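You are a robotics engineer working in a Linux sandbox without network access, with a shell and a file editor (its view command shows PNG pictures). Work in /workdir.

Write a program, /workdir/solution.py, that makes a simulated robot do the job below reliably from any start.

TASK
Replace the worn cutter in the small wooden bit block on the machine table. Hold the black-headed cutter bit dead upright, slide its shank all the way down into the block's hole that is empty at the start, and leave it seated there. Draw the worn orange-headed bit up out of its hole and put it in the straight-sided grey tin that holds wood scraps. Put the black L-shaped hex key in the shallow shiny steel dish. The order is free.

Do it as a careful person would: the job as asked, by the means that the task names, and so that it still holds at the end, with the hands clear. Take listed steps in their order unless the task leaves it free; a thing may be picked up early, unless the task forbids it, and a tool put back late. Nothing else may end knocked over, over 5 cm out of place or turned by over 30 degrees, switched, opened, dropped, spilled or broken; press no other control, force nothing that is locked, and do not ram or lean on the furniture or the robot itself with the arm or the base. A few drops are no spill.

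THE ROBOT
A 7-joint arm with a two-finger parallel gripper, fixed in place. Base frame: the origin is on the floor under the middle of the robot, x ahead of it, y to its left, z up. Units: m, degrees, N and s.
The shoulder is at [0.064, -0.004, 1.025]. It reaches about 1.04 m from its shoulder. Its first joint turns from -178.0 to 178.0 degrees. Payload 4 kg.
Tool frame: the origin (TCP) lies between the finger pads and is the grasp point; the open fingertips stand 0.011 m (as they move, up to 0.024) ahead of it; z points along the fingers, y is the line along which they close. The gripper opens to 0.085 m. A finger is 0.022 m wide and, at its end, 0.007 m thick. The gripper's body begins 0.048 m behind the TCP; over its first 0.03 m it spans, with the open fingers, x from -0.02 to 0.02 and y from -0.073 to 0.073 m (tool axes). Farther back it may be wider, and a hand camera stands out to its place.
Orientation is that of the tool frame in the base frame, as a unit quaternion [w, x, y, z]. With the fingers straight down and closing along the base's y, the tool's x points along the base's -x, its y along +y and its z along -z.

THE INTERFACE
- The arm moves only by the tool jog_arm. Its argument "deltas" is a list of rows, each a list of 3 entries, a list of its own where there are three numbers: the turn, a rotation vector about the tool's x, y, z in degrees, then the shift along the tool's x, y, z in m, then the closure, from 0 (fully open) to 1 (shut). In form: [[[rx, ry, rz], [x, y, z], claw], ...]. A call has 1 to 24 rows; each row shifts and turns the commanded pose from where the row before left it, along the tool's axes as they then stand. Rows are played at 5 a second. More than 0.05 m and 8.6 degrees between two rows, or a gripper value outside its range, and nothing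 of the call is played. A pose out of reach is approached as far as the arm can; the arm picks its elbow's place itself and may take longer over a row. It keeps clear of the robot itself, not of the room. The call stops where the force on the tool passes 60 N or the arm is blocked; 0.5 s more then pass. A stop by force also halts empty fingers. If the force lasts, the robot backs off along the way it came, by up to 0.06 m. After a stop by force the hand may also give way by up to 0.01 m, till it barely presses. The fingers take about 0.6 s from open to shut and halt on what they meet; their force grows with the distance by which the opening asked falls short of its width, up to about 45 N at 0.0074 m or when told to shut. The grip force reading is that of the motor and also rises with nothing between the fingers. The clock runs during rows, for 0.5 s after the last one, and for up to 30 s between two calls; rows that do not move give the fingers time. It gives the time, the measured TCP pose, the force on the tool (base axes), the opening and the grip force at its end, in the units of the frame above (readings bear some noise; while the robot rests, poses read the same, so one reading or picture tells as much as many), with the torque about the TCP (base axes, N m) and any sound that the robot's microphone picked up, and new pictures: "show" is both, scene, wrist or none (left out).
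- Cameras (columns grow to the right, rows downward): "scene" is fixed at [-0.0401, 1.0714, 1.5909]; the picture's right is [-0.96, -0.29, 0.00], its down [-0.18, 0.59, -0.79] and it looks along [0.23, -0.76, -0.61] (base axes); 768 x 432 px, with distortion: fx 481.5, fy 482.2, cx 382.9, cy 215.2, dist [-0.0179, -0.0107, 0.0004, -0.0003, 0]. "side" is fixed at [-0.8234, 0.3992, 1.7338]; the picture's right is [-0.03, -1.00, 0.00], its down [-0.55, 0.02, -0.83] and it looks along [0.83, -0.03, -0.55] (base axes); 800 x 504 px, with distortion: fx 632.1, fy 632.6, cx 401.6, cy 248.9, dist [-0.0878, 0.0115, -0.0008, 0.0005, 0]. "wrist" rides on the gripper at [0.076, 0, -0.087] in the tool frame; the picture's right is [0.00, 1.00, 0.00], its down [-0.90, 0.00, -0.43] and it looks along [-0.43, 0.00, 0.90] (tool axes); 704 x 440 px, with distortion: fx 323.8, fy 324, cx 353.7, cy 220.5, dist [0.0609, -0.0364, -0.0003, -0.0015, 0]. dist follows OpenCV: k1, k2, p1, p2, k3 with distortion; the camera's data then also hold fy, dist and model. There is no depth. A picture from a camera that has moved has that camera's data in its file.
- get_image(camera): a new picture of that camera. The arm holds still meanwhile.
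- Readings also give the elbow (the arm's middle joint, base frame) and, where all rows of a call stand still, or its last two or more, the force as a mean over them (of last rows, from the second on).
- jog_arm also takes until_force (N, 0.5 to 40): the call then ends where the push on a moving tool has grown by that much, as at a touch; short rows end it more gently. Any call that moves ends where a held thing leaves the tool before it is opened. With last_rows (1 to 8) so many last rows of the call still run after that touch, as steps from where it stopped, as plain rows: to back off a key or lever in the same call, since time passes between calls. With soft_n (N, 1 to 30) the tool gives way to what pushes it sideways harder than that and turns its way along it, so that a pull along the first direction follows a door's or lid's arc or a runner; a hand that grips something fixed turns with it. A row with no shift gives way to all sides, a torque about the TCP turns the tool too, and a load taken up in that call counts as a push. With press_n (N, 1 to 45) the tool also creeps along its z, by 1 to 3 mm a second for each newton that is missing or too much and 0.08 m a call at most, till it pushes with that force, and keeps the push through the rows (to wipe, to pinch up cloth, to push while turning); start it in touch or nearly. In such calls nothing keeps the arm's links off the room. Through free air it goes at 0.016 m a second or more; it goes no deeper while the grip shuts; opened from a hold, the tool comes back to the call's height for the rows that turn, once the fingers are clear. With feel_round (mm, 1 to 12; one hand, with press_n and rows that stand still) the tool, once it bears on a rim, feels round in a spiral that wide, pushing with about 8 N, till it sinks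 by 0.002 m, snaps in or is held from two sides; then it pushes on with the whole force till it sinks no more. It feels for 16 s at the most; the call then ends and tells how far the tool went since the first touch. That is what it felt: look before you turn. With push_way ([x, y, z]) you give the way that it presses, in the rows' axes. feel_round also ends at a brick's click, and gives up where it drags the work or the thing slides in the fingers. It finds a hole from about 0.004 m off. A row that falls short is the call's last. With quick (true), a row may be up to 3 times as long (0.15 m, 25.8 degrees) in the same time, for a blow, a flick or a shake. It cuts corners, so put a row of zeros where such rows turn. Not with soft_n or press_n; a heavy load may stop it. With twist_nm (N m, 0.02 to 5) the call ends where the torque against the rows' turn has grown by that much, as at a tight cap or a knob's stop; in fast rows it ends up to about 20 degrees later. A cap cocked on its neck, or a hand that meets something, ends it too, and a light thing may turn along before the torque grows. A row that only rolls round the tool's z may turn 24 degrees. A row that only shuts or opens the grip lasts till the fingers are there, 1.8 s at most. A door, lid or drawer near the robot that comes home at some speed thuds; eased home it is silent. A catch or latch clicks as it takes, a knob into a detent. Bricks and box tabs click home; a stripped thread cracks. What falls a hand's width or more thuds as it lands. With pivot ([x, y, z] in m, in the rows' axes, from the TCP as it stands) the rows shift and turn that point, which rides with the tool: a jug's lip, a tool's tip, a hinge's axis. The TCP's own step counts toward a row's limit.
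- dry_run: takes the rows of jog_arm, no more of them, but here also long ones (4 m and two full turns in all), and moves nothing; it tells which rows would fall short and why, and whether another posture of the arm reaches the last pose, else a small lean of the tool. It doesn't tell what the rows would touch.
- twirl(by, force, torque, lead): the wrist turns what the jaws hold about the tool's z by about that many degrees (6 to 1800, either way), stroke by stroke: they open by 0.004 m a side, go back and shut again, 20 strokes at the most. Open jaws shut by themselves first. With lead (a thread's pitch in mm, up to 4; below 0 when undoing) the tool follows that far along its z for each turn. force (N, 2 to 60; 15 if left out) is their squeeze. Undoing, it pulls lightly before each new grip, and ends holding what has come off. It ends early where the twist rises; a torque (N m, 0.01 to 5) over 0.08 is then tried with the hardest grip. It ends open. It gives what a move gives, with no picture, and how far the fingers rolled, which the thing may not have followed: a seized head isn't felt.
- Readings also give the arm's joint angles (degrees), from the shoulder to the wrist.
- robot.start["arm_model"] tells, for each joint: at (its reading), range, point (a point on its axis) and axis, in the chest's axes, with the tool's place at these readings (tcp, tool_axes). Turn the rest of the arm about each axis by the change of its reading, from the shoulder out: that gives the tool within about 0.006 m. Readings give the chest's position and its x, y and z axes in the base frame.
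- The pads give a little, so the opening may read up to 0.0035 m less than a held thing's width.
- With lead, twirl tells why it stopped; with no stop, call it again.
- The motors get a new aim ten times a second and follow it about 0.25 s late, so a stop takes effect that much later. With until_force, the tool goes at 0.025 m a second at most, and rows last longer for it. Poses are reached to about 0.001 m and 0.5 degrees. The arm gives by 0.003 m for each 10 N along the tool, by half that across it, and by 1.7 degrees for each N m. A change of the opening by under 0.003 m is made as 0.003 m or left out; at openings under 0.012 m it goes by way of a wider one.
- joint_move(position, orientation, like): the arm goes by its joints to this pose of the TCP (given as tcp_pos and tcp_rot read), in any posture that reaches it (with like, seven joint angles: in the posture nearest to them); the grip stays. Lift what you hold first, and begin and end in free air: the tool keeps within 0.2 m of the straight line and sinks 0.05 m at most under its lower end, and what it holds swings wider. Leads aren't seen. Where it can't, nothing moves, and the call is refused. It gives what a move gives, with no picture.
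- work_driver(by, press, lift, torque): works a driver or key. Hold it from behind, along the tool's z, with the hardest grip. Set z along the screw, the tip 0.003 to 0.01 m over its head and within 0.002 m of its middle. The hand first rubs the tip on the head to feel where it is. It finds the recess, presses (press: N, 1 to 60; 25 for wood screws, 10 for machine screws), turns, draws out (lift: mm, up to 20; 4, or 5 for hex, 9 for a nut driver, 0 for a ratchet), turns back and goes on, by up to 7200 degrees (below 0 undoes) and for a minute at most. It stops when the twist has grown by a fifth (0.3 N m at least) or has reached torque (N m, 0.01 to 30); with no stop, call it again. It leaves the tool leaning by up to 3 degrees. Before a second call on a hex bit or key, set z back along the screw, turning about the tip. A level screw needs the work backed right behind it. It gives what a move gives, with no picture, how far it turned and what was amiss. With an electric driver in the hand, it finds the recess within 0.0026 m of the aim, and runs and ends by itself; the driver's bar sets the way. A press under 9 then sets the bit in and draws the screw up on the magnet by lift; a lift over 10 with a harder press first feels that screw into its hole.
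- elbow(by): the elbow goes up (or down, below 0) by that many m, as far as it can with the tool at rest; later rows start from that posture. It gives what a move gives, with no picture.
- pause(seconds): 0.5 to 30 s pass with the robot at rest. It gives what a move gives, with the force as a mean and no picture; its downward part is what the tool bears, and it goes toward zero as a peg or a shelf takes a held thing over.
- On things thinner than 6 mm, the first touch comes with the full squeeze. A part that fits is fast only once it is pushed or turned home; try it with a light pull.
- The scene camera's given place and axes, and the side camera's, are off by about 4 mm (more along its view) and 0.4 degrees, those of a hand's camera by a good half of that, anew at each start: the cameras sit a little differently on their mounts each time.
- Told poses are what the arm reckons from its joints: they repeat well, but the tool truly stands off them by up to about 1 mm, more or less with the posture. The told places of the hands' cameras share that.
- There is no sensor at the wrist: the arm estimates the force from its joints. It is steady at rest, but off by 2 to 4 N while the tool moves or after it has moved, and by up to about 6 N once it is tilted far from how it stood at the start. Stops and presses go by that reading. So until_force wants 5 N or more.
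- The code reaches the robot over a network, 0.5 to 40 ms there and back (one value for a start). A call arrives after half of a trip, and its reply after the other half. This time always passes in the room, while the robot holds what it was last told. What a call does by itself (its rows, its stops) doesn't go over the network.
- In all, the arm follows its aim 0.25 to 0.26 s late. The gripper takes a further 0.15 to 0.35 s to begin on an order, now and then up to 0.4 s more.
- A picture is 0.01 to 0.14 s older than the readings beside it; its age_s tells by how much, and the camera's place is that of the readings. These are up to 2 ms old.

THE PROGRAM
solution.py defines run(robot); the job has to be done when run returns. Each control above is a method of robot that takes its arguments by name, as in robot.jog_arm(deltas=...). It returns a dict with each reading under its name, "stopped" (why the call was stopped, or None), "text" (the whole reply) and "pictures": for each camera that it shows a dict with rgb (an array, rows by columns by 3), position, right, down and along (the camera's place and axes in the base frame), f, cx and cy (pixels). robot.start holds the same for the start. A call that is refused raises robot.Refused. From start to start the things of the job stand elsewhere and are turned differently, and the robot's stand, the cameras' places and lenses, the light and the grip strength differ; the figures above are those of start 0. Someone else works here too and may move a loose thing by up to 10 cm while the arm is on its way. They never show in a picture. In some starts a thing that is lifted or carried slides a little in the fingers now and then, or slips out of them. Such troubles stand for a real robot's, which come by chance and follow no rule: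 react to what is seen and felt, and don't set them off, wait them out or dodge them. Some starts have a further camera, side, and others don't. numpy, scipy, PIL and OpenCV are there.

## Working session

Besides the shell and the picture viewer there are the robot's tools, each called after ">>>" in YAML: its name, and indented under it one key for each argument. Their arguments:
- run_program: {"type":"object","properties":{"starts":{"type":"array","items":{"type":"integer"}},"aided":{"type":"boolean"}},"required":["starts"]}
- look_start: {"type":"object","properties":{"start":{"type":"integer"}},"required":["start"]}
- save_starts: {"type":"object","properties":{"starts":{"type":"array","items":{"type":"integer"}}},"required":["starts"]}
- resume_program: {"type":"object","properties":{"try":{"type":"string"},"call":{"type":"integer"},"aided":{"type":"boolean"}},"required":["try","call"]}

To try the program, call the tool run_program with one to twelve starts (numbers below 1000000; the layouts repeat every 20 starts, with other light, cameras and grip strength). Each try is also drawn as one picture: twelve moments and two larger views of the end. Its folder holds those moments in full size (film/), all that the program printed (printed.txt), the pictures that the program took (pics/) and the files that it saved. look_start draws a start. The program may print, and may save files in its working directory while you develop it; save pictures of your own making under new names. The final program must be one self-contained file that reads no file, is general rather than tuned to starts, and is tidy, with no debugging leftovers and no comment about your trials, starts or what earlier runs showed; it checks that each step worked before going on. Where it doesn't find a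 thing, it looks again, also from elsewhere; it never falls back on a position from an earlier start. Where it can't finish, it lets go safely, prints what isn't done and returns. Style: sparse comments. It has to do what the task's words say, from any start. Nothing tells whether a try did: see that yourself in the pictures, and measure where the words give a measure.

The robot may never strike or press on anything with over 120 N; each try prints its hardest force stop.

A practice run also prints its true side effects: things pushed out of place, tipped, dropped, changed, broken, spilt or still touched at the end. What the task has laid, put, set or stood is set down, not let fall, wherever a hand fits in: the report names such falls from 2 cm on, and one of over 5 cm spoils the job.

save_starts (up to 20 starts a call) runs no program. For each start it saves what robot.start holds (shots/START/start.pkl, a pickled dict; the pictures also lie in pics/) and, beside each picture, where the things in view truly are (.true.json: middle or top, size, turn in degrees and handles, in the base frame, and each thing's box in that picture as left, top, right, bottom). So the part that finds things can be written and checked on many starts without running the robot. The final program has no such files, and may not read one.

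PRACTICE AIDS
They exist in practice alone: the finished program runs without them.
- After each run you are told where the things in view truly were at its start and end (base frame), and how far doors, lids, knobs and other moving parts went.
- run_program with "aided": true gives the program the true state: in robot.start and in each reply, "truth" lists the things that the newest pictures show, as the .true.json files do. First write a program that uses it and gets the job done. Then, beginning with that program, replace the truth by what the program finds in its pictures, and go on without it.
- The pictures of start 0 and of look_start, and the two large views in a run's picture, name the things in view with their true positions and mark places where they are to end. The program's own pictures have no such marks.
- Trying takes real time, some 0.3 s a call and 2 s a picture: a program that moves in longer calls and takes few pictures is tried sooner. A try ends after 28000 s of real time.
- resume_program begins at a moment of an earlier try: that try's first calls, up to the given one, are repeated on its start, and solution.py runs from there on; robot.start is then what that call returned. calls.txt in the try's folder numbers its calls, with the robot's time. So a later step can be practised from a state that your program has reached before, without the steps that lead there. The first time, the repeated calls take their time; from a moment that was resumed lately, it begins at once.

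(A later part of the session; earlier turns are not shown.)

View /workdir/dev/m.jpg

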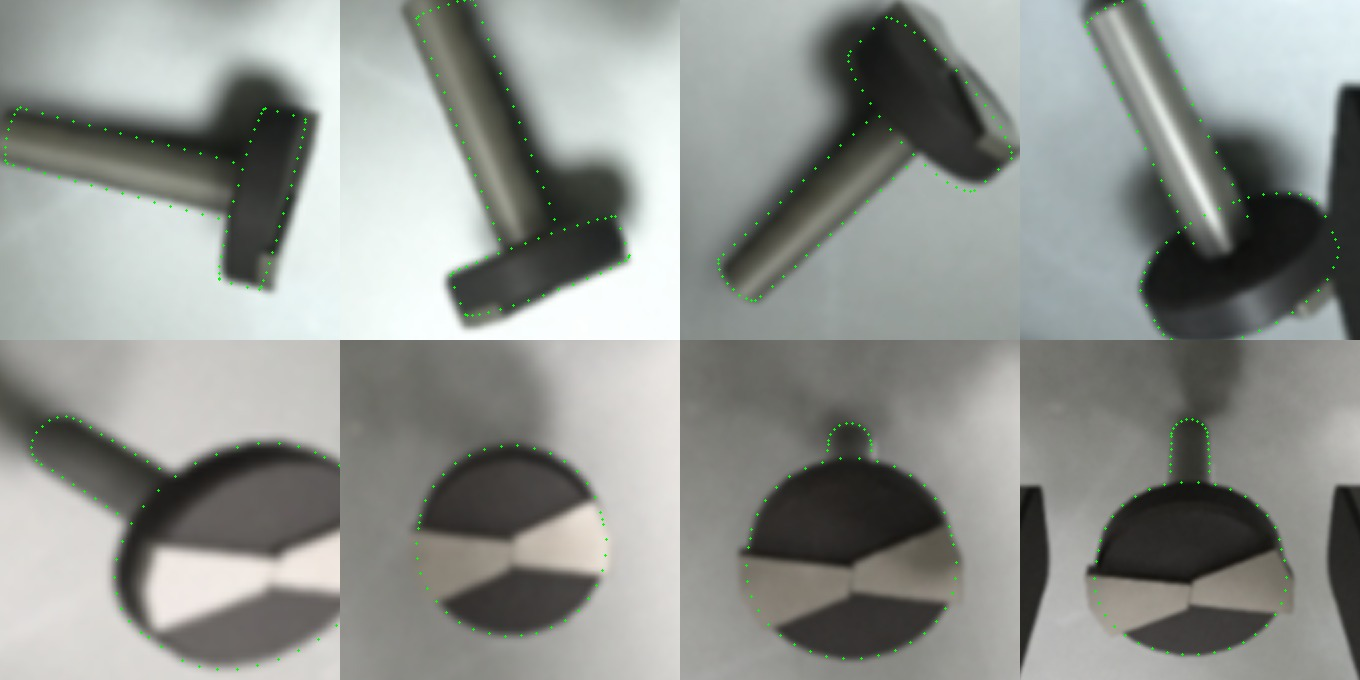

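```bash
cd /workdir; ls; ls dev runs; cat dev/vision.py
```

```text
dev
pics
runs
shots
solution.py
start0
dev:
data.py
draw.py
lib0.py
lib1.py
m.jpg
m.py
m2.jpg
mont.py
scene_0.jpg
scene_12.jpg
scene_18.jpg
scene_6.jpg
showlog.sh
side_0.jpg
side_12.jpg
side_18.jpg
side_6.jpg
t1.py
t2.py
t3.py
truth.py
vision.py
wrist_0.jpg
wrist_12.jpg
wrist_18.jpg
wrist_6.jpg

runs:
002_start0
003_start0
003_start3
004_start0
004_start20
005_start1
005_start2
005_start3
005_start4
006_start0
006_start3
007_start5
007_start7
"""Replace the worn cutter in the bit block and put the hex key away."""
from dataclasses import dataclass

import cv2
import numpy as np
from scipy.spatial.transform import Rotation

UP = np.array([0.0, 0.0, 1.0])
TABLE = 0.900
HEAD_R, HEAD_HALF, SHANK_R, REACH = 0.0165, 0.0038, 0.005, 0.047  # REACH: head's middle to tip
BLOCK_L, BLOCK_W, BLOCK_H = 0.150, 0.060, 0.032
HOLE_AT, HOLE_W, HOLE_DEPTH = 0.040, 0.012, 0.026
TIN_R, TIN_H, DISH_R, DISH_H, FLOOR = 0.053, 0.070, 0.069, 0.036, 0.004
SCRAP_TOP = 0.016
KEY_LONG, KEY_SHORT, KEY_R = 0.092, 0.033, 0.0028
LYING = 76.0  # tilt of a bit that rests on its head's rim and its tip
BLACK, ORANGE = "black bit", "orange bit"
OUTWARD_RISE = {BLACK: np.array([1, 1, 1]) / 3, ORANGE: np.array([-1.0, 1.0, 0.0])}


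# ---------------------------------------------------------------- geometry

def wrap(angle):
    return (angle + 180.0) % 360.0 - 180.0


def norm(v):
    return np.linalg.norm(v, axis=-1)


def unit(v):
    return v / (norm(v)[..., None] + 1e-12)


def at(p, z):
    return np.array([p[0], p[1], z])


def flat(angle):
    a = np.radians(angle)
    return np.stack([np.cos(a), np.sin(a), 0 * a], -1)


def bearing(v):
    return float(np.degrees(np.arctan2(v[1], v[0])))


def pointing(heading, tilt):
    """Direction that is tilted from straight down toward a heading."""
    return flat(heading) * np.sin(np.radians(tilt)) - UP * np.cos(np.radians(tilt))


def attitude(yaw, lean):
    """Tool axes: the camera's side faces yaw, and the fingers lean toward it."""
    z, y = pointing(yaw, lean), flat(yaw - 90.0)
    return np.column_stack([np.cross(y, z), y, z])


def tip_reach(width):
    """How far the fingertips stand ahead of the TCP."""
    return np.sqrt(0.057 ** 2 - (width / 2 - 0.006) ** 2) - 0.033


def hand_slabs(width):
    """One half of the gripper as convex pieces, each a set of corners in tool axes."""
    w, tip = width / 2, tip_reach(width)
    pieces = [(0.0115, [(w, tip), (w + 0.008, tip), (w, tip - 0.039), (w + 0.008, tip - 0.039)]),
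              (0.0140, [(w + 0.006, tip - 0.019), (w + 0.014, tip - 0.019),
                        (w + 0.001, tip - 0.048), (w + 0.025, tip - 0.040)]),
              (0.0200, [(w + 0.001, tip - 0.043), (w + 0.028, tip - 0.035),
                        (0.006, -0.062), (0.062 + w / 4, -0.066)])]
    return [np.array([(s * x, y, z) for y, z in yz for s in (-1, 1)]) for x, yz in pieces]


# ---------------------------------------------------------------- pictures

class View:
    """A picture of the hand camera, read at points of the room."""

    def __init__(self, picture, tcp, axes, width):
        self.eye = np.asarray(picture["position"], float)
        self.axes = np.array([picture[k] for k in ("right", "down", "along")], float)
        self.f = np.array([picture["f"], picture.get("fy", picture["f"])])
        self.centre = np.array([picture["cx"], picture["cy"]])
        self.dist = np.asarray(picture.get("dist", np.zeros(5)), float)
        self.rgb = cv2.GaussianBlur(picture["rgb"].astype(np.float32), (0, 0), 0.7)
        self.log = np.log(self.rgb + 10)
        self.free = np.ones(self.rgb.shape[:2], np.float32)
        for slab in hand_slabs(width):
            for side in (1, -1):
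                corners = self.pixels(tcp + (slab * [1, side, 1]) @ axes.T, limit=False)
                cv2.fillConvexPoly(self.free, cv2.convexHull(corners.astype(np.int32)), 0)
        self.free = cv2.erode(self.free, np.ones((9, 9)), borderType=cv2.BORDER_CONSTANT, borderValue=0)
        self.level = float(np.median(self.log.mean(2)[self.free > 0]))

    def pixels(self, points, limit=True):
        q = (points - self.eye) @ self.axes.T
        x, y = (q[..., i] / np.maximum(q[..., 2], 1e-3) for i in (0, 1))
        r2 = x * x + y * y
        k1, k2, p1, p2, k3 = self.dist
        r = np.minimum(r2, 2.0)
        radial = 1 + r * (k1 + r * (k2 + r * k3))
        uv = np.stack([x * radial + 2 * p1 * x * y + p2 * (r + 2 * x * x),
                       y * radial + 2 * p2 * x * y + p1 * (r + 2 * y * y)], -1) * self.f + self.centre
        return np.where(r2[..., None] < 2.0, uv, -99.0) if limit else uv

    def read(self, image, points):
        uv = self.pixels(points).astype(np.float32).reshape(-1, 2)
        count = len(uv)
        uv = np.pad(uv, ((0, -count % 1024), (0, 0))).reshape(-1, 1024, 2)
        values = cv2.remap(image, uv, None, cv2.INTER_LINEAR)
        return values.reshape(-1, *image.shape[2:])[:count].reshape(points.shape[:-1] + image.shape[2:])

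    def sees(self, points):
        return self.read(self.free, points) > 0.99

    def grain(self, point):
        """Size of a pixel at this point."""
        return float(norm(point - self.eye) / self.f[0])

    def along_ray(self, point, z):
        return self.eye + (point - self.eye) * (z - self.eye[2]) / (point[2] - self.eye[2])


@dataclass
class Outline:
    points: np.ndarray
    tangents: np.ndarray
    outward: np.ndarray
    weight: np.ndarray  # 0 where hidden
    rise: np.ndarray  # colour change expected on the way out, zero where it may go either way

    def normals(self, view):
        n = unit(np.cross(self.points - view.eye, self.tangents))
        return n * np.where((n * self.outward).sum(-1) < 0, -1, 1)[:, None]


def outline(*parts):
    """Joins (points, tangents, outward, weight, rise) parts, each broadcast over its points."""
    def column(i, shape):
        return np.concatenate([np.broadcast_to(p[i], (len(p[0]),) + shape) for p in parts]).astype(float)
    return Outline(column(0, (3,)), column(1, (3,)), column(2, (3,)), column(3, ()), column(4, (3,)))


def match(views, shape, shifts=np.zeros((1, 3))):
    """How well the pictures show an outline (-1 to 1), for each shift of it."""
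    total, seen, whole = np.zeros(len(shifts)), np.zeros(len(shifts)), 0.0
    for view in views:
        o = shape(view)
        keep = o.weight > 0
        p = o.points[keep] + shifts[:, None]
        weight = view.sees(p) * o.weight[keep]
        if not weight.any():
            continue
        gap = max(1.3 * view.grain(o.points[0]), 0.0012)
        n, t, rise = gap * o.normals(view)[keep], gap * o.tangents[keep], o.rise[keep]
        across = view.read(view.log, p + n) - view.read(view.log, p - n)
        along = view.read(view.log, p + t) - view.read(view.log, p - t)
        value = np.where(rise.any(-1), np.tanh((across * rise).sum(-1) / 0.25),
                         np.tanh((norm(across) - 1.5 * norm(along)) / 0.2))
        total += (value * weight).sum(1)
        seen += weight.sum(1)
        whole = max(whole, o.weight.sum())
    return total / np.maximum(seen + 0.1 * whole, max(0.8 * whole, 1e-6))


def fit(views, shape, guess, spread, spans=(0.003, 0.002, 0.0012, 0.0012)):
    """Moves shape(parameters, view) onto the nearest edges; spread says how far each may be off."""
    guess, spread = np.array(guess, float), np.array(spread, float)
    x = guess.copy()
    for span in spans:
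        rows, misses = [np.diag(1 / spread)], [(guess - x) / spread]
        for view in views:
            o = shape(x, view)
            n, grain = o.normals(view), view.grain(o.points[0])
            count = int(max(span / grain, 2) * 2) + 1
            offsets = np.arange(-count - 1, count + 2) * grain / 2
            line = o.points[:, None] + offsets[:, None] * n[:, None]
            colour = sum(view.read(view.rgb, line + k * grain * o.tangents[:, None]) for k in (-1, 0, 1)) / 3
            slope = (colour[:, 2:] - colour[:, :-2]) / (colour.mean(1, keepdims=True) + 15)
            strength = np.where(o.rise.any(-1)[:, None], (slope * o.rise[:, None]).sum(-1), norm(slope) / 1.7)
            inner = strength[:, 1:-1]
            peaks = (inner >= strength[:, :-2]) & (inner > strength[:, 2:]) & (inner > 0.015)
            rank = peaks * np.sqrt(np.abs(inner)) * np.exp(-0.5 * (offsets[2:-2] / offsets[-1]) ** 2)
            i, k = np.arange(len(n)), rank.argmax(1) + 1
            a, b, c = strength[i, k - 1], strength[i, k], strength[i, k + 1]
            miss = offsets[k + 1] + grain / 4 * (a - c) / np.minimum(a - 2 * b + c, -1e-6)
            weight = o.weight * peaks.any(1) * view.sees(o.points) * np.clip(b / 0.05, 0, 1)
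            miss = np.where(weight > 0, miss, 0)
            weight = np.sqrt(weight / (1 + (miss / max(span / 2.5, grain / 2)) ** 2)) / grain
            moves = [((shape(x + d, view).points - o.points) * n).sum(-1) / d.sum()
                     for d in np.diag(spread * 1e-3)]
            rows.append(np.column_stack(moves) * weight[:, None])
            misses.append(miss * weight)
        x += np.linalg.lstsq(np.vstack(rows), np.concatenate(misses), rcond=None)[0]
    return x


def grid(middle, half, step, z):
    ticks = np.arange(-round(half / step), round(half / step) + 1) * step
    x, y = np.meshgrid(middle[0] + ticks, middle[1] + ticks)
    return np.dstack([x, y, np.full_like(x, z)])


def from_above(views, points, measure):
    """Mean over the views of measure(colours on this level grid, view), and how many saw each point."""
    total, count = 0.0, 0.0
    for view in views:
        seen = view.sees(points)
        colours = np.where(seen[..., None], view.read(view.log, points), np.float32(view.level))
        seen = cv2.erode(seen.astype(np.float32), np.ones((3, 3)))
        total, count = total + measure(colours, view) * seen, count + seen
    return (total / (count + 0.3)).astype(np.float32), count


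def peaks(score, radius, count, least):
    top = cv2.dilate(score, np.ones((2 * radius + 1, 2 * radius + 1)))
    found = np.argwhere((score >= top) & (score > least))
    return [tuple(i) for i in sorted(found, key=lambda i: -score[tuple(i)])[:count]]


def disc(size):
    return cv2.getStructuringElement(cv2.MORPH_ELLIPSE, (int(size) | 1, int(size) | 1))


def darkness(colours, size, view):
    """How much darker than bright surroundings each spot of up to this size is (0 to 1)."""
    grey = colours.mean(2)
    around = cv2.morphologyEx(grey, cv2.MORPH_CLOSE, disc(size))
    return np.clip((around - grey) / 0.5, 0, 1) * np.clip((around - view.level + 0.8) / 0.3, 0, 1)


def woodiness(colours, view=None):
    return np.clip((colours[..., 0] - colours[..., 2] - 0.2) / 0.25, 0, 1)


def orangeness(colours, view=None):
    return np.clip((colours[..., 0] - colours[..., 1] - 0.42) / 0.15, 0, 1)


# ---------------------------------------------------------------- things

@dataclass
class Bit:
    head: np.ndarray
    axis: np.ndarray  # from the head to the tip
    score: float = 0.0

    @property
    def place(self):
        return self.head

    @property
    def tip(self):
        return self.head + REACH * self.axis

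    @property
    def tilt(self):
        return float(np.degrees(np.arccos(np.clip(-self.axis[2], -1, 1))))

    def shape(self, view, kind, floor=0.0):
        a, to_eye = self.axis, view.eye - self.head
        height = to_eye @ a
        toward = unit(to_eye - height * a)
        side, apart = np.cross(a, toward), max(to_eye @ toward, 1e-6)

        def around(radius, station, angles):
            out = np.outer(np.cos(angles), toward) + np.outer(np.sin(angles), side)
            return self.head + np.reshape(station, (-1, 1)) * a + radius * out, out

        def rim(radius, station, end, count, rise):
            angles = (np.arange(count) + 0.5) * 2 * np.pi / count
            points, out = around(radius, station, angles)
            shown = (end * (height - station) > 0) != (np.cos(angles) > radius / apart)
            return points, np.cross(a, out), out + end * a, shown, rise

        def flanks(radius, stations, rise):
            angle = np.arccos(min(radius / apart, 1.0))
            points, out = around(radius, np.tile(stations, 2), np.repeat([angle, -angle], len(stations)))
            return points, a, out, np.clip(2 * (apart - radius) / norm(to_eye), 0, 1), rise

        rise = OUTWARD_RISE[kind]
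        head = [rim(HEAD_R, -HEAD_HALF, -1, 36, rise), rim(HEAD_R, HEAD_HALF, 1, 36, rise),
                flanks(HEAD_R, [-0.0015, 0.0015], rise)]
        shank = [rim(SHANK_R, REACH, 1, 20, 0), flanks(SHANK_R, np.linspace(0.007, REACH - 0.001, 14), 0)]
        o = outline(*head, *shank)
        rays = view.eye - o.points
        for station in (-HEAD_HALF, HEAD_HALF):
            middle = self.head + station * a
            t = (middle - o.points) @ a / (rays @ a + 1e-9)
            behind = (t > 0) & (t < 1) & (norm(o.points + t[:, None] * rays - middle) < HEAD_R + 0.001)
            o.weight[behind & ~o.rise.any(1)] = 0
        o.weight[o.points[:, 2] < floor] = 0
        return o


@dataclass
class Block:
    place: np.ndarray  # middle of its top
    yaw: float  # toward the hole that was empty at the start
    score: float = 0.0

    def hole(self, end):
        return self.place + end * HOLE_AT * flat(self.yaw)

    def covers(self, points, margin=0.0):
        d = points - self.place
        return ((np.abs(d @ flat(self.yaw)) < BLOCK_L / 2 + margin)
                & (np.abs(d @ flat(self.yaw + 90)) < BLOCK_W / 2 + margin))

    def shape(self, view, holes=(), edges=1.0):
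        def frame(middle, length, width, count, weight, rise):
            parts = []
            for turn in (0, 90, 180, 270):
                out, along = flat(self.yaw + turn), flat(self.yaw + turn + 90)
                far, long = (width, length) if turn % 180 else (length, width)
                points = middle + out * far / 2 + np.outer(np.linspace(-0.38, 0.38, count) * long, along)
                facing = edges and (view.eye - points[0]) @ out > 0 and length > HOLE_W
                parts.append((points, along, out, weight * (0.2 if facing else 1),
                              np.ones(3) / -3 if facing else rise))
            return parts
        parts = frame(self.place, BLOCK_L, BLOCK_W, 14, edges, np.array([-1.0, 0.0, 1.0]))
        for end in holes:
            parts += frame(self.hole(end), HOLE_W, HOLE_W, 7, 1.0, np.ones(3) / 3)
        return outline(*parts)


@dataclass
class Round:
    place: np.ndarray  # middle of its rim
    radius: float
    score: float = 0.0

    def shape(self, view):
        out = flat(np.arange(0.0, 360.0, 5.0))
        return outline((self.place + self.radius * out, np.cross(UP, out), out, 1.0, 0))


@dataclass
class Key:
    corner: np.ndarray
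    yaw: float  # along the long arm
    hand: int  # side of the short arm
    score: float = 0.0

    def point(self, along, across):
        return (self.corner + np.multiply.outer(along, flat(self.yaw))
                + np.multiply.outer(across, flat(self.yaw + 90 * self.hand)))

    @property
    def place(self):
        return self.point(KEY_LONG / 2, KEY_SHORT / 2)

    def shape(self, view):
        parts, rise = [], np.ones(3) / 3
        for length, count, along, out in ((KEY_LONG, 16, flat(self.yaw), flat(self.yaw + 90)),
                                          (KEY_SHORT, 6, flat(self.yaw + 90 * self.hand), flat(self.yaw))):
            line = self.corner + np.outer(np.linspace(0.011, length - 0.002, count), along)
            parts += [(line + s * KEY_R * out, along, s * out, 1.0, rise) for s in (-1, 1)]
            parts.append((self.corner + length * along + np.outer([-0.001, 0.001], out), out, along, 2.0, rise))
        return outline(*parts)


def best(found, least):
    return max((t for t in found if t.score > least), key=lambda t: t.score, default=None)


def find_block(views, middle, half):
    step = 0.004
    points = grid(middle, half, step, TABLE + BLOCK_H)
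    wood, _ = from_above(views, points, woodiness)
    window, yaws, scores = grid((0, 0), 0.1, step, 0), np.arange(0.0, 180.0, 5.0), []
    for yaw in yaws:
        inside, near, around = (Block(np.zeros(3), yaw).covers(window, m) for m in (0, 0.004, 0.02))
        kernel = inside / inside.sum() - (around & ~near) / (around & ~near).sum()
        scores.append(cv2.filter2D(wood, -1, kernel.astype(np.float32), borderType=cv2.BORDER_CONSTANT))
    scores, found = np.array(scores), []
    for i in peaks(scores.max(0), 15, 3, 0.2):
        x = [*points[i], yaws[scores[:, i[0], i[1]].argmax()]]
        x = fit(views, lambda x, v: Block(x[:3], x[3]).shape(v), x, [0.02, 0.02, 0.003, 10],
                (0.010, 0.007, 0.004, 0.002, 0.0012))
        block = Block(x[:3], x[3])
        block.score = min(match(views, block.shape)[0], 1.5 * scores[:, i[0], i[1]].max())
        found.append(block)
    return best(found, 0.35)


def find_round(views, middle, half, radius, height):
    step = 0.002
    points = grid(middle, half + radius, step, TABLE + height)

    def grain_direction(colours, view):
        gx, gy = (cv2.Sobel(colours, -1, *d, scale=0.125) for d in ((1, 0), (0, 1)))
        xx, yy, xy = (cv2.GaussianBlur(v.mean(2), (0, 0), 0.8) for v in (gx * gx, gy * gy, gx * gy))
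        return np.array([xx - yy, 2 * xy]) / (xx + yy + 0.02 ** 2)

    field, _ = from_above(views, points, grain_direction)
    window = grid((0, 0), radius + 0.004, step, 0)
    ring = np.exp(-0.5 * ((norm(window) - radius) / 0.0012) ** 2)
    angle = 2 * np.arctan2(window[..., 1], window[..., 0])
    score = sum(cv2.filter2D(f, -1, (k * ring / ring.sum()).astype(np.float32), borderType=cv2.BORDER_CONSTANT)
                for f, k in zip(field, (np.cos(angle), np.sin(angle))))
    found = []
    for i in peaks(score, 15, 4, 0.15):
        x = fit(views, lambda x, v: Round(x, radius).shape(v), points[i], [0.005, 0.005, 0.002])
        thing = Round(x, radius)
        thing.score = (score[i] + match(views, thing.shape)[0]) / 2
        found.append(thing)
    return best(found, 0.25)


def find_key(views, middle, half, floor=TABLE):
    step, pad = 0.002, 55
    points = grid(middle, half + 0.05, step, floor + KEY_R)
    thin, _ = from_above(views, points, lambda colours, view: darkness(colours, 0.014 / step, view))
    corners = np.argwhere(cv2.dilate(thin, disc(3)) > 0.4)
    if not len(corners):
        return None
    padded = np.pad(thin, pad)
    long, short = np.linspace(0.006, KEY_LONG - 0.003, 14), np.linspace(0.006, KEY_SHORT - 0.003, 6)
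    arms = [(long, 0 * long), (0 * short, short), (long, 0 * long - 0.008), (long[1:], 0 * long[1:] + 0.008),
            (np.array([KEY_LONG + 0.006, 0, -0.008, 0]), np.array([0, KEY_SHORT + 0.006, 0, -0.008]))]
    score, pose = np.zeros_like(thin), np.zeros(thin.shape + (2,))
    for hand in (-1, 1):
        for yaw in np.arange(0.0, 360.0, 3.0):
            means = []
            for along, across in arms:
                d = np.round(Key(np.zeros(3), yaw, hand).point(along, across) / step).astype(int) + pad
                means.append(padded[corners[:, :1] + d[:, 1], corners[:, 1:] + d[:, 0]].mean(1))
            value = 0.65 * means[0] + 0.35 * means[1] - 0.4 * sum(means[2:])
            better = value > score[tuple(corners.T)]
            score[tuple(corners[better].T)], pose[tuple(corners[better].T)] = value[better], (yaw, hand)
    found = []
    for i in peaks(score, 10, 4, 0.2):
        yaw, hand = pose[i]
        x = fit(views, lambda x, v: Key(x[:3], x[3], hand).shape(v), [*points[i], yaw], [0.005, 0.005, 0.001, 5])
        key = Key(x[:3], x[3], hand)
        key.score = (score[i] + match(views, key.shape)[0]) / 2
        found.append(key)
    return best(found, 0.4)


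def fit_bit(views, kind, bit, spread, floor=0.0, **options):
    """spread: in x, y, z, then in degrees across and along the plane of the bit's tilt."""
    across = flat(bearing(bit.axis) + 90)
    along = np.cross(across, bit.axis)

    def made(x):
        return Bit(x[:3], unit(bit.axis + np.radians(x[3]) * across + np.radians(x[4]) * along))

    result = made(fit(views, lambda x, v: made(x).shape(v, kind, floor), [*bit.head, 0, 0], spread, **options))
    result.score = match(views, lambda v: result.shape(v, kind, floor))[0]
    return result


def find_bit(views, middle, half, kind, floor_at=lambda p: TABLE):
    """A bit in any of the ways it can rest: upright, lying, propped up or on its head."""
    step, found = 0.002, []

    def blob(colours, view):
        return orangeness(colours) if kind == ORANGE else darkness(colours, 0.05 / step, view)

    for level in (TABLE + 0.05, TABLE + 0.014):
        points = grid(middle, half, step, level)
        heads = cv2.GaussianBlur(from_above(views, points, blob)[0], (0, 0), 0.007 / step)
        for i in peaks(heads, 8, 6, 0.2):
            near = [v for v in views if v.sees(points[i][None])[0]]
            near = sorted(near, key=lambda v: v.grain(points[i]))[:3]
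            if not near:
                continue
            floor, tried = floor_at(points[i]), []
            poses = [(0, 0.0, REACH), (0, 180.0, 0.007)]
            poses += [(h, LYING, HEAD_R) for h in range(0, 360, 10)]
            poses += [(h, 115.0, HEAD_R) for h in range(0, 360, 15)]
            for heading, tilt, height in poses:
                if abs(floor + height - level) > 0.025:
                    continue
                bit = Bit(near[0].along_ray(points[i], floor + height), pointing(heading, tilt))
                shifts = grid((0, 0), 0.012 if tilt % 180 == 0 else 0.008, step, 0).reshape(-1, 3)
                scores = match(near, lambda v: bit.shape(v, kind), shifts)
                tried.append(Bit(bit.head + shifts[scores.argmax()], bit.axis, scores.max()))
            for bit in sorted(tried, key=lambda b: -b.score)[:3]:
                if bit.score > 0.2:
                    turn = [0.3, 0.3] if bit.tilt % 180 < 1 else [10, 1 if bit.tilt < 90 else 10]
                    found.append(fit_bit(near, kind, bit, [0.005, 0.005, 0.001, *turn]))
                    found[-1].score -= 0.06 * (90 < bit.tilt < 179)
    return best(found, 0.35)
```

```bash
cd /workdir; cat dev/lib1.py; cat dev/data.py dev/mont.py dev/draw.py dev/t1.py dev/showlog.sh dev/truth.py; cat solution.py | tail -80
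```

```text
import numpy as np, pickle
from scipy.spatial.transform import Rotation as Rot

def wrap(a): return (a+180)%360-180
def attitude(yaw,lean=0.):
    return Rot.from_euler('ZY',[yaw,-lean],degrees=True).as_matrix()@np.diag([1.,-1,-1])
def az(q): return np.degrees(np.arctan2(q[1],q[0]-.06))
LOG=open('log.txt','w')
def say(*a): print(*a,file=LOG,flush=True)
class Arm:
    def __init__(s,robot):
        s.r=robot; s.claw=0.; s.take(robot.start); s.T={}; s.log=[]
        for t in robot.start.get('truth',[]): s.T[t['name']]=t
    def take(s,d):
        s.d=d; s.p=np.array(d['tcp_pos']); w,x,y,z=d['tcp_rot']; s.R=Rot.from_quat([x,y,z,w]).as_matrix()
        s.yaw=np.degrees(np.arctan2(s.R[0,1],-s.R[1,1])); s.lean=np.degrees(np.arctan2(s.R[2,0],-s.R[2,2])); return d
    def go(s,p,yaw=None,lean=None,step=.04,turn=8,settle=1,**kw):
        p=np.array(p,float)
        yaw=s.yaw if yaw is None else yaw
        lean=s.lean if lean is None else lean
        d=wrap(yaw-s.yaw); j1=s.d['joint angles'][6]+d-wrap(az(p)-az(s.p))
        if abs(j1)>180: d-=360*np.sign(j1)
        n=int(max(1,np.ceil(np.linalg.norm(p-s.p)/step),np.ceil(np.hypot(d,lean-s.lean)/turn)))
        v=np.ones(n)
        if n>1 and not kw: v=np.convolve(v,[.3,.4,.3])
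        t=np.cumsum(v)/v.sum()
        P,R=s.p,s.R; rows=[]
        for k in t:
            q,Q=s.p+(p-s.p)*k,attitude(s.yaw+d*k,s.lean+(lean-s.lean)*k)
            rows.append([list(Rot.from_matrix(R.T@Q).as_rotvec(degrees=True)),list(R.T@(q-P)),s.claw]); P,R=q,Q
        if not kw: rows+=[[[0,0,0],[0,0,0],s.claw]]*settle
        for i in range(0,len(rows),24):
            r=s.take(s.r.jog_arm(deltas=rows[i:i+24],**kw))
            if r['stopped']: break
        say('go',np.round(p,4),round(yaw),round(lean),'err',np.round((s.p-p)*1000,1),np.round(Rot.from_matrix(s.R@attitude(yaw,lean).T).as_rotvec(degrees=True),1),(r['stopped'] or '')[:60],r['joint angles'],r['contact_force'],r['width'],r['time_s'],r.get('sound',''))
        return r
    def grip(s,w):
        s.claw=float(np.clip(1-w/.085,0,1))
        r=s.take(s.r.jog_arm(deltas=[[[0,0,0],[0,0,0],s.claw]]))
        say('grip',w,r['width'],r['gripper_force'],r['contact_force'],r['stopped'],r['time_s'])
    def look(s,tag='',cam='wrist'):
        r=s.r.get_image(camera=cam)
        s.log.append(dict(tag=tag,cam=cam,pic={k:v for k,v in r['pictures'][cam].items() if k!='rgb'},truth=r.get('truth'),p=s.p,R=s.R,width=s.d['width']))
        for t in r.get('truth',[]):
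            o=s.T.get(t['name'])
            if o and 'centre' in t and t['name']!='scrap block' and 'hinge' not in t['name'] and 'panel' not in t['name'] and np.abs(np.subtract(o['centre'],t['centre'])).max()>.002: say('   moved',t['name'],t['centre'],t.get('yaw'),t.get('tilt'))
            s.T[t['name']]=t
        if not r.get('truth'): say('   no truth')
        pickle.dump(s.log,open('log.pkl','wb'))
        return r
    def at(s,n): t=s.T[n]; return np.array(t.get('centre',t.get('top')))
    def survey(s):
        A=[-20,5,30,55,80]
        if az(s.p)>30: A=A[::-1]
        for a in A:
            s.go([.47*np.cos(np.radians(a)),.47*np.sin(np.radians(a)),1.24],a,20); s.look('survey')
B,O,H,TIN,K,D='right-turning cup bit','left-turning cup bit','right hole of the bit block','scrap tin','hex key','screw dish'
def xy(p,z): return np.array([p[0],p[1],z])
import pickle,glob,json,cv2,numpy as np,os
def load(run):
    L=pickle.load(open(f'/workdir/runs/{run}/log.pkl','rb'))
    fs=sorted(f for f in glob.glob(f'/workdir/runs/{run}/pics/*.png') if not os.path.basename(f).startswith('000'))
    assert len(fs)==len(L),(len(fs),len(L))
    for e,f in zip(L,fs):
        e['file']=f; e['pic']['rgb']=cv2.imread(f)[:,:,::-1].copy()
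        e['T']={}
        for t in e['truth'] or []: e['T'].setdefault(t['name'],t)
    return L
import cv2,sys,numpy as np,glob,os
def mont(files,out,cols=3,scale=0.75,crop=None):
    ims=[]
    for f in files:
        im=cv2.imread(f) if isinstance(f,str) else f
        if crop: im=im[crop[1]:crop[3],crop[0]:crop[2]]
        im=cv2.resize(im,None,fx=scale,fy=scale,interpolation=cv2.INTER_CUBIC if scale>1 else cv2.INTER_AREA)
        if isinstance(f,str): cv2.putText(im,os.path.basename(f)[:-4],(4,14),0,.5,(0,255,255),1)
        ims.append(im)
    H=max(i.shape[0] for i in ims); W=max(i.shape[1] for i in ims)
    ims=[cv2.copyMakeBorder(i,0,H-i.shape[0],0,W-i.shape[1],0) for i in ims]
    while len(ims)%cols: ims.append(ims[0]*0)
    cv2.imwrite(out,np.vstack([np.hstack(ims[i:i+cols]) for i in range(0,len(ims),cols)]),[cv2.IMWRITE_JPEG_QUALITY,92])
if __name__=='__main__':
    d=sys.argv[1]; cols=int(sys.argv[2]); sc=float(sys.argv[3])
    fs=[]
    for n in sys.argv[4:]: fs+=sorted(glob.glob(f'{d}/pics/{int(n):03d}_*.png'))
    mont(fs,'/workdir/dev/m.jpg',cols,sc)
from vision import *
from data import *
def V(e): return View(e['pic'],e['p'],e['R'],e['width'])
def overlay(v,shapes,zoom=1,crop=None,mask=False):
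    im=np.clip(v.rgb[:,:,::-1],0,255).astype(np.uint8).copy()
    if mask: im[v.free==0]=im[v.free==0]//2+np.uint8([0,0,60])
    im=cv2.resize(im,None,fx=zoom,fy=zoom,interpolation=cv2.INTER_CUBIC)
    for o in shapes:
        for u,w in zip(v.pixels(o.points),o.weight):
            if w>0: cv2.circle(im,tuple(np.round((u+.5)*zoom-.5).astype(int)),1,(0,255,0),-1)
    if crop is not None:
        c,h=crop; c=((v.pixels(c)+.5)*zoom).astype(int); im=cv2.copyMakeBorder(im,h+999,h+999,h+999,h+999,0)[c[1]+999:c[1]+999+2*h,c[0]+999:c[0]+999+2*h]
    return im
NB,NO,NH,NT,NK,ND='right-turning cup bit','left-turning cup bit','right hole of the bit block','scrap tin','hex key','screw dish'
from draw import *; from mont import mont; import time,truth,sys
np.set_printoptions(precision=1,suppress=True)
for run in sys.argv[1:]:
    L=load(run); T=truth.truth(int(run.split('start')[1])%20)
    vs=[V(e) for e in L if e['tag']=='survey'][:5]
    M,Hf=(.32,.2),.62
    out=[]
    for n,f,c in (('block',lambda:find_block(vs,M,Hf),(np.add(T[NH]['top'],T[NO]['centre'])/2)),('tin',lambda:find_round(vs,M,Hf,TIN_R,TIN_H),T[NT]['centre']),('dish',lambda:find_round(vs,M,Hf,DISH_R,DISH_H),T[ND]['centre']),('key',lambda:find_key(vs,M,Hf),T[NK]['centre']),('bit',lambda:find_bit(vs,M,Hf,BLACK),T[NB]['centre'])):
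        t=time.time(); r=f()
        out.append(f'{n} '+('None' if r is None else f'{(r.place[:2]-c[:2])*1000} z{r.place[2]:.4f} s{r.score:.2f}')+f' {time.time()-t:.1f}s')
    print(run,' | '.join(out))
#!/bin/bash
sed -e 's/\[[^]]*,[^]]*,[^]]*,[^]]*,[^]]*,[^]]*,[^]]*\]//' -e 's/the force on the tool changed by as much a[^[]*\[/F [/' -e 's/  */ /g' $1/log.txt | cut -c1-170
import json,glob,pickle,numpy as np
def truth(s):
    T={}
    for c in ('scene','side','wrist'):
        try: d=json.load(open(f'/workdir/shots/{s}/pics/000_{c}.true.json'))
        except FileNotFoundError: continue
        for t in d['things']:
            T.setdefault(t['name'],t)
    return T
def start(s): return pickle.load(open(f'/workdir/shots/{s}/start.pkl','rb'))
if __name__=='__main__':
    for s in range(20):
        T=truth(s); d=start(s)
        print('==',s,d['tcp_pos'],d['tcp_rot'],d['joint angles'],d['chest position'],list(d['pictures']), d['pictures']['scene']['position'])
        for n,t in T.items():
            if 'hinge' in n: continue
            print('   ',n,t.get('centre',t.get('top')),t.get('size'),t.get('yaw'),t.get('tilt'),t.get('foot_top_z'),t.get('handles',''))
    def __init__(s,robot):
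        s.r=robot; s.claw=0.; s.take(robot.start); s.T={}; s.log=[]
        for t in robot.start.get('truth',[]): s.T[t['name']]=t
    def take(s,d):
        s.d=d; s.p=np.array(d['tcp_pos']); w,x,y,z=d['tcp_rot']; s.R=Rot.from_quat([x,y,z,w]).as_matrix()
        s.yaw=np.degrees(np.arctan2(s.R[0,1],-s.R[1,1])); s.lean=np.degrees(np.arctan2(s.R[2,0],-s.R[2,2])); return d
    def go(s,p,yaw=None,lean=None,step=.04,turn=8,settle=1,**kw):
        p=np.array(p,float)
        yaw=s.yaw if yaw is None else yaw
        lean=s.lean if lean is None else lean
        d=wrap(yaw-s.yaw); j1=s.d['joint angles'][6]+d-wrap(az(p)-az(s.p))
        if abs(j1)>180: d-=360*np.sign(j1)
        n=int(max(1,np.ceil(np.linalg.norm(p-s.p)/step),np.ceil(np.hypot(d,lean-s.lean)/turn)))
        v=np.ones(n)
        if n>1 and not kw: v=np.convolve(v,[.3,.4,.3])
        t=np.cumsum(v)/v.sum()
        P,R=s.p,s.R; rows=[]
        for k in t:
            q,Q=s.p+(p-s.p)*k,attitude(s.yaw+d*k,s.lean+(lean-s.lean)*k)
            rows.append([list(Rot.from_matrix(R.T@Q).as_rotvec(degrees=True)),list(R.T@(q-P)),s.claw]); P,R=q,Q
        if not kw: rows+=[[[0,0,0],[0,0,0],s.claw]]*settle
        for i in range(0,len(rows),24):
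            r=s.take(s.r.jog_arm(deltas=rows[i:i+24],**kw))
            if r['stopped']: break
        say('go',np.round(p,4),round(yaw),round(lean),'err',np.round((s.p-p)*1000,1),np.round(Rot.from_matrix(s.R@attitude(yaw,lean).T).as_rotvec(degrees=True),1),(r['stopped'] or '')[:60],r['joint angles'],r['contact_force'],r['width'],r['time_s'],r.get('sound',''))
        return r
    def grip(s,w):
        s.claw=float(np.clip(1-w/.085,0,1))
        r=s.take(s.r.jog_arm(deltas=[[[0,0,0],[0,0,0],s.claw]]))
        say('grip',w,r['width'],r['gripper_force'],r['contact_force'],r['stopped'],r['time_s'])
    def look(s,tag='',cam='wrist'):
        r=s.r.get_image(camera=cam)
        s.log.append(dict(tag=tag,cam=cam,pic={k:v for k,v in r['pictures'][cam].items() if k!='rgb'},truth=r.get('truth'),p=s.p,R=s.R,width=s.d['width']))
        for t in r.get('truth',[]):
            o=s.T.get(t['name'])
            if o and 'centre' in t and t['name']!='scrap block' and 'hinge' not in t['name'] and 'panel' not in t['name'] and np.abs(np.subtract(o['centre'],t['centre'])).max()>.002: say('   moved',t['name'],t['centre'],t.get('yaw'),t.get('tilt'))
            s.T[t['name']]=t
        if not r.get('truth'): say('   no truth')
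        pickle.dump(s.log,open('log.pkl','wb'))
        return r
    def at(s,n): t=s.T[n]; return np.array(t.get('centre',t.get('top')))
    def survey(s):
        A=[-20,5,30,55,80]
        if az(s.p)>30: A=A[::-1]
        for a in A:
            s.go([.47*np.cos(np.radians(a)),.47*np.sin(np.radians(a)),1.24],a,20); s.look('survey')
B,O,H,TIN,K,D='right-turning cup bit','left-turning cup bit','right hole of the bit block','scrap tin','hex key','screw dish'
def xy(p,z): return np.array([p[0],p[1],z])
def run(robot):
    a=Arm(robot)
    Y=a.T[H]['yaw']+90
    v=np.array([np.cos(np.radians(Y)),np.sin(np.radians(Y)),0]); u=np.array([v[1],-v[0],0])
    a.grip(.055)
    a.go(xy(a.at(B),1.15),Y,0)
    a.go(xy(a.at(B),1.0),Y,0); r=a.look('bit')
    if not r['truth'] or a.T[B]['tilt']>5: 
        a.look('fallen'); return
    b=a.at(B)
    a.go(xy(b,.955),Y,0,step=.02); a.grip(0); a.look('gripped')
    a.go(xy(a.p,1.0),Y,0,step=.02)
    h=a.at(H)
    for d in (.002*u,.002*v,-.003*v+.002*u):
        a.go(xy(h+d,.992),Y,0); a.look('inhand')
        a.go(xy(h+d,.958),Y,0,step=.002,until_force=6); a.look('onrim')
        t=a.d['time_s']
        r=a.take(robot.jog_arm(deltas=[[[0,0,0],[0,0,0],1.]]*4,press_n=8,feel_round=5))
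        a.look('felt')
        print(r['stopped'],r['text'].split('\n')[-1],r['time_s']-t,a.p-xy(h,0),a.T[B]['centre'],a.T[B]['tilt'],a.T[H]['top'])
        a.go(xy(a.p,1.0),step=.01)
    a.go(xy(h,.992),Y,0); a.go(xy(h,.97),Y,0,step=.003,until_force=6)
    r=a.go(a.p+.01*v,step=.002,until_force=6); a.look('pushed'); print('push',r['contact_force'],a.T[H]['top'],a.T[B]['tilt'])
    a.go(xy(a.at(H),a.p[2])); a.go(xy(a.p,1.02),step=.01)
    a.go(xy(b,1.02),Y+90,0,step=.025)
    a.go(xy(b,.98),Y+90,55,step=.025); a.look('leaned'); a.look('leaned','side'); a.look('leaned','scene')
    a.go(xy(b,.91),Y+90,55,step=.003,until_force=6); a.look('down')
    a.grip(.055); a.look('released')
    a.go(xy(a.p,1.05)); 
    for d,y in (([0,0],Y),([.04,.0],Y+60),([0,.04],Y-60)):
        a.go(xy(a.at(B)+[*d,0],1.05),y,0); a.look('fallen')
    a.go(xy(a.at(B),1.2),Y,0); a.look('fallen')
```

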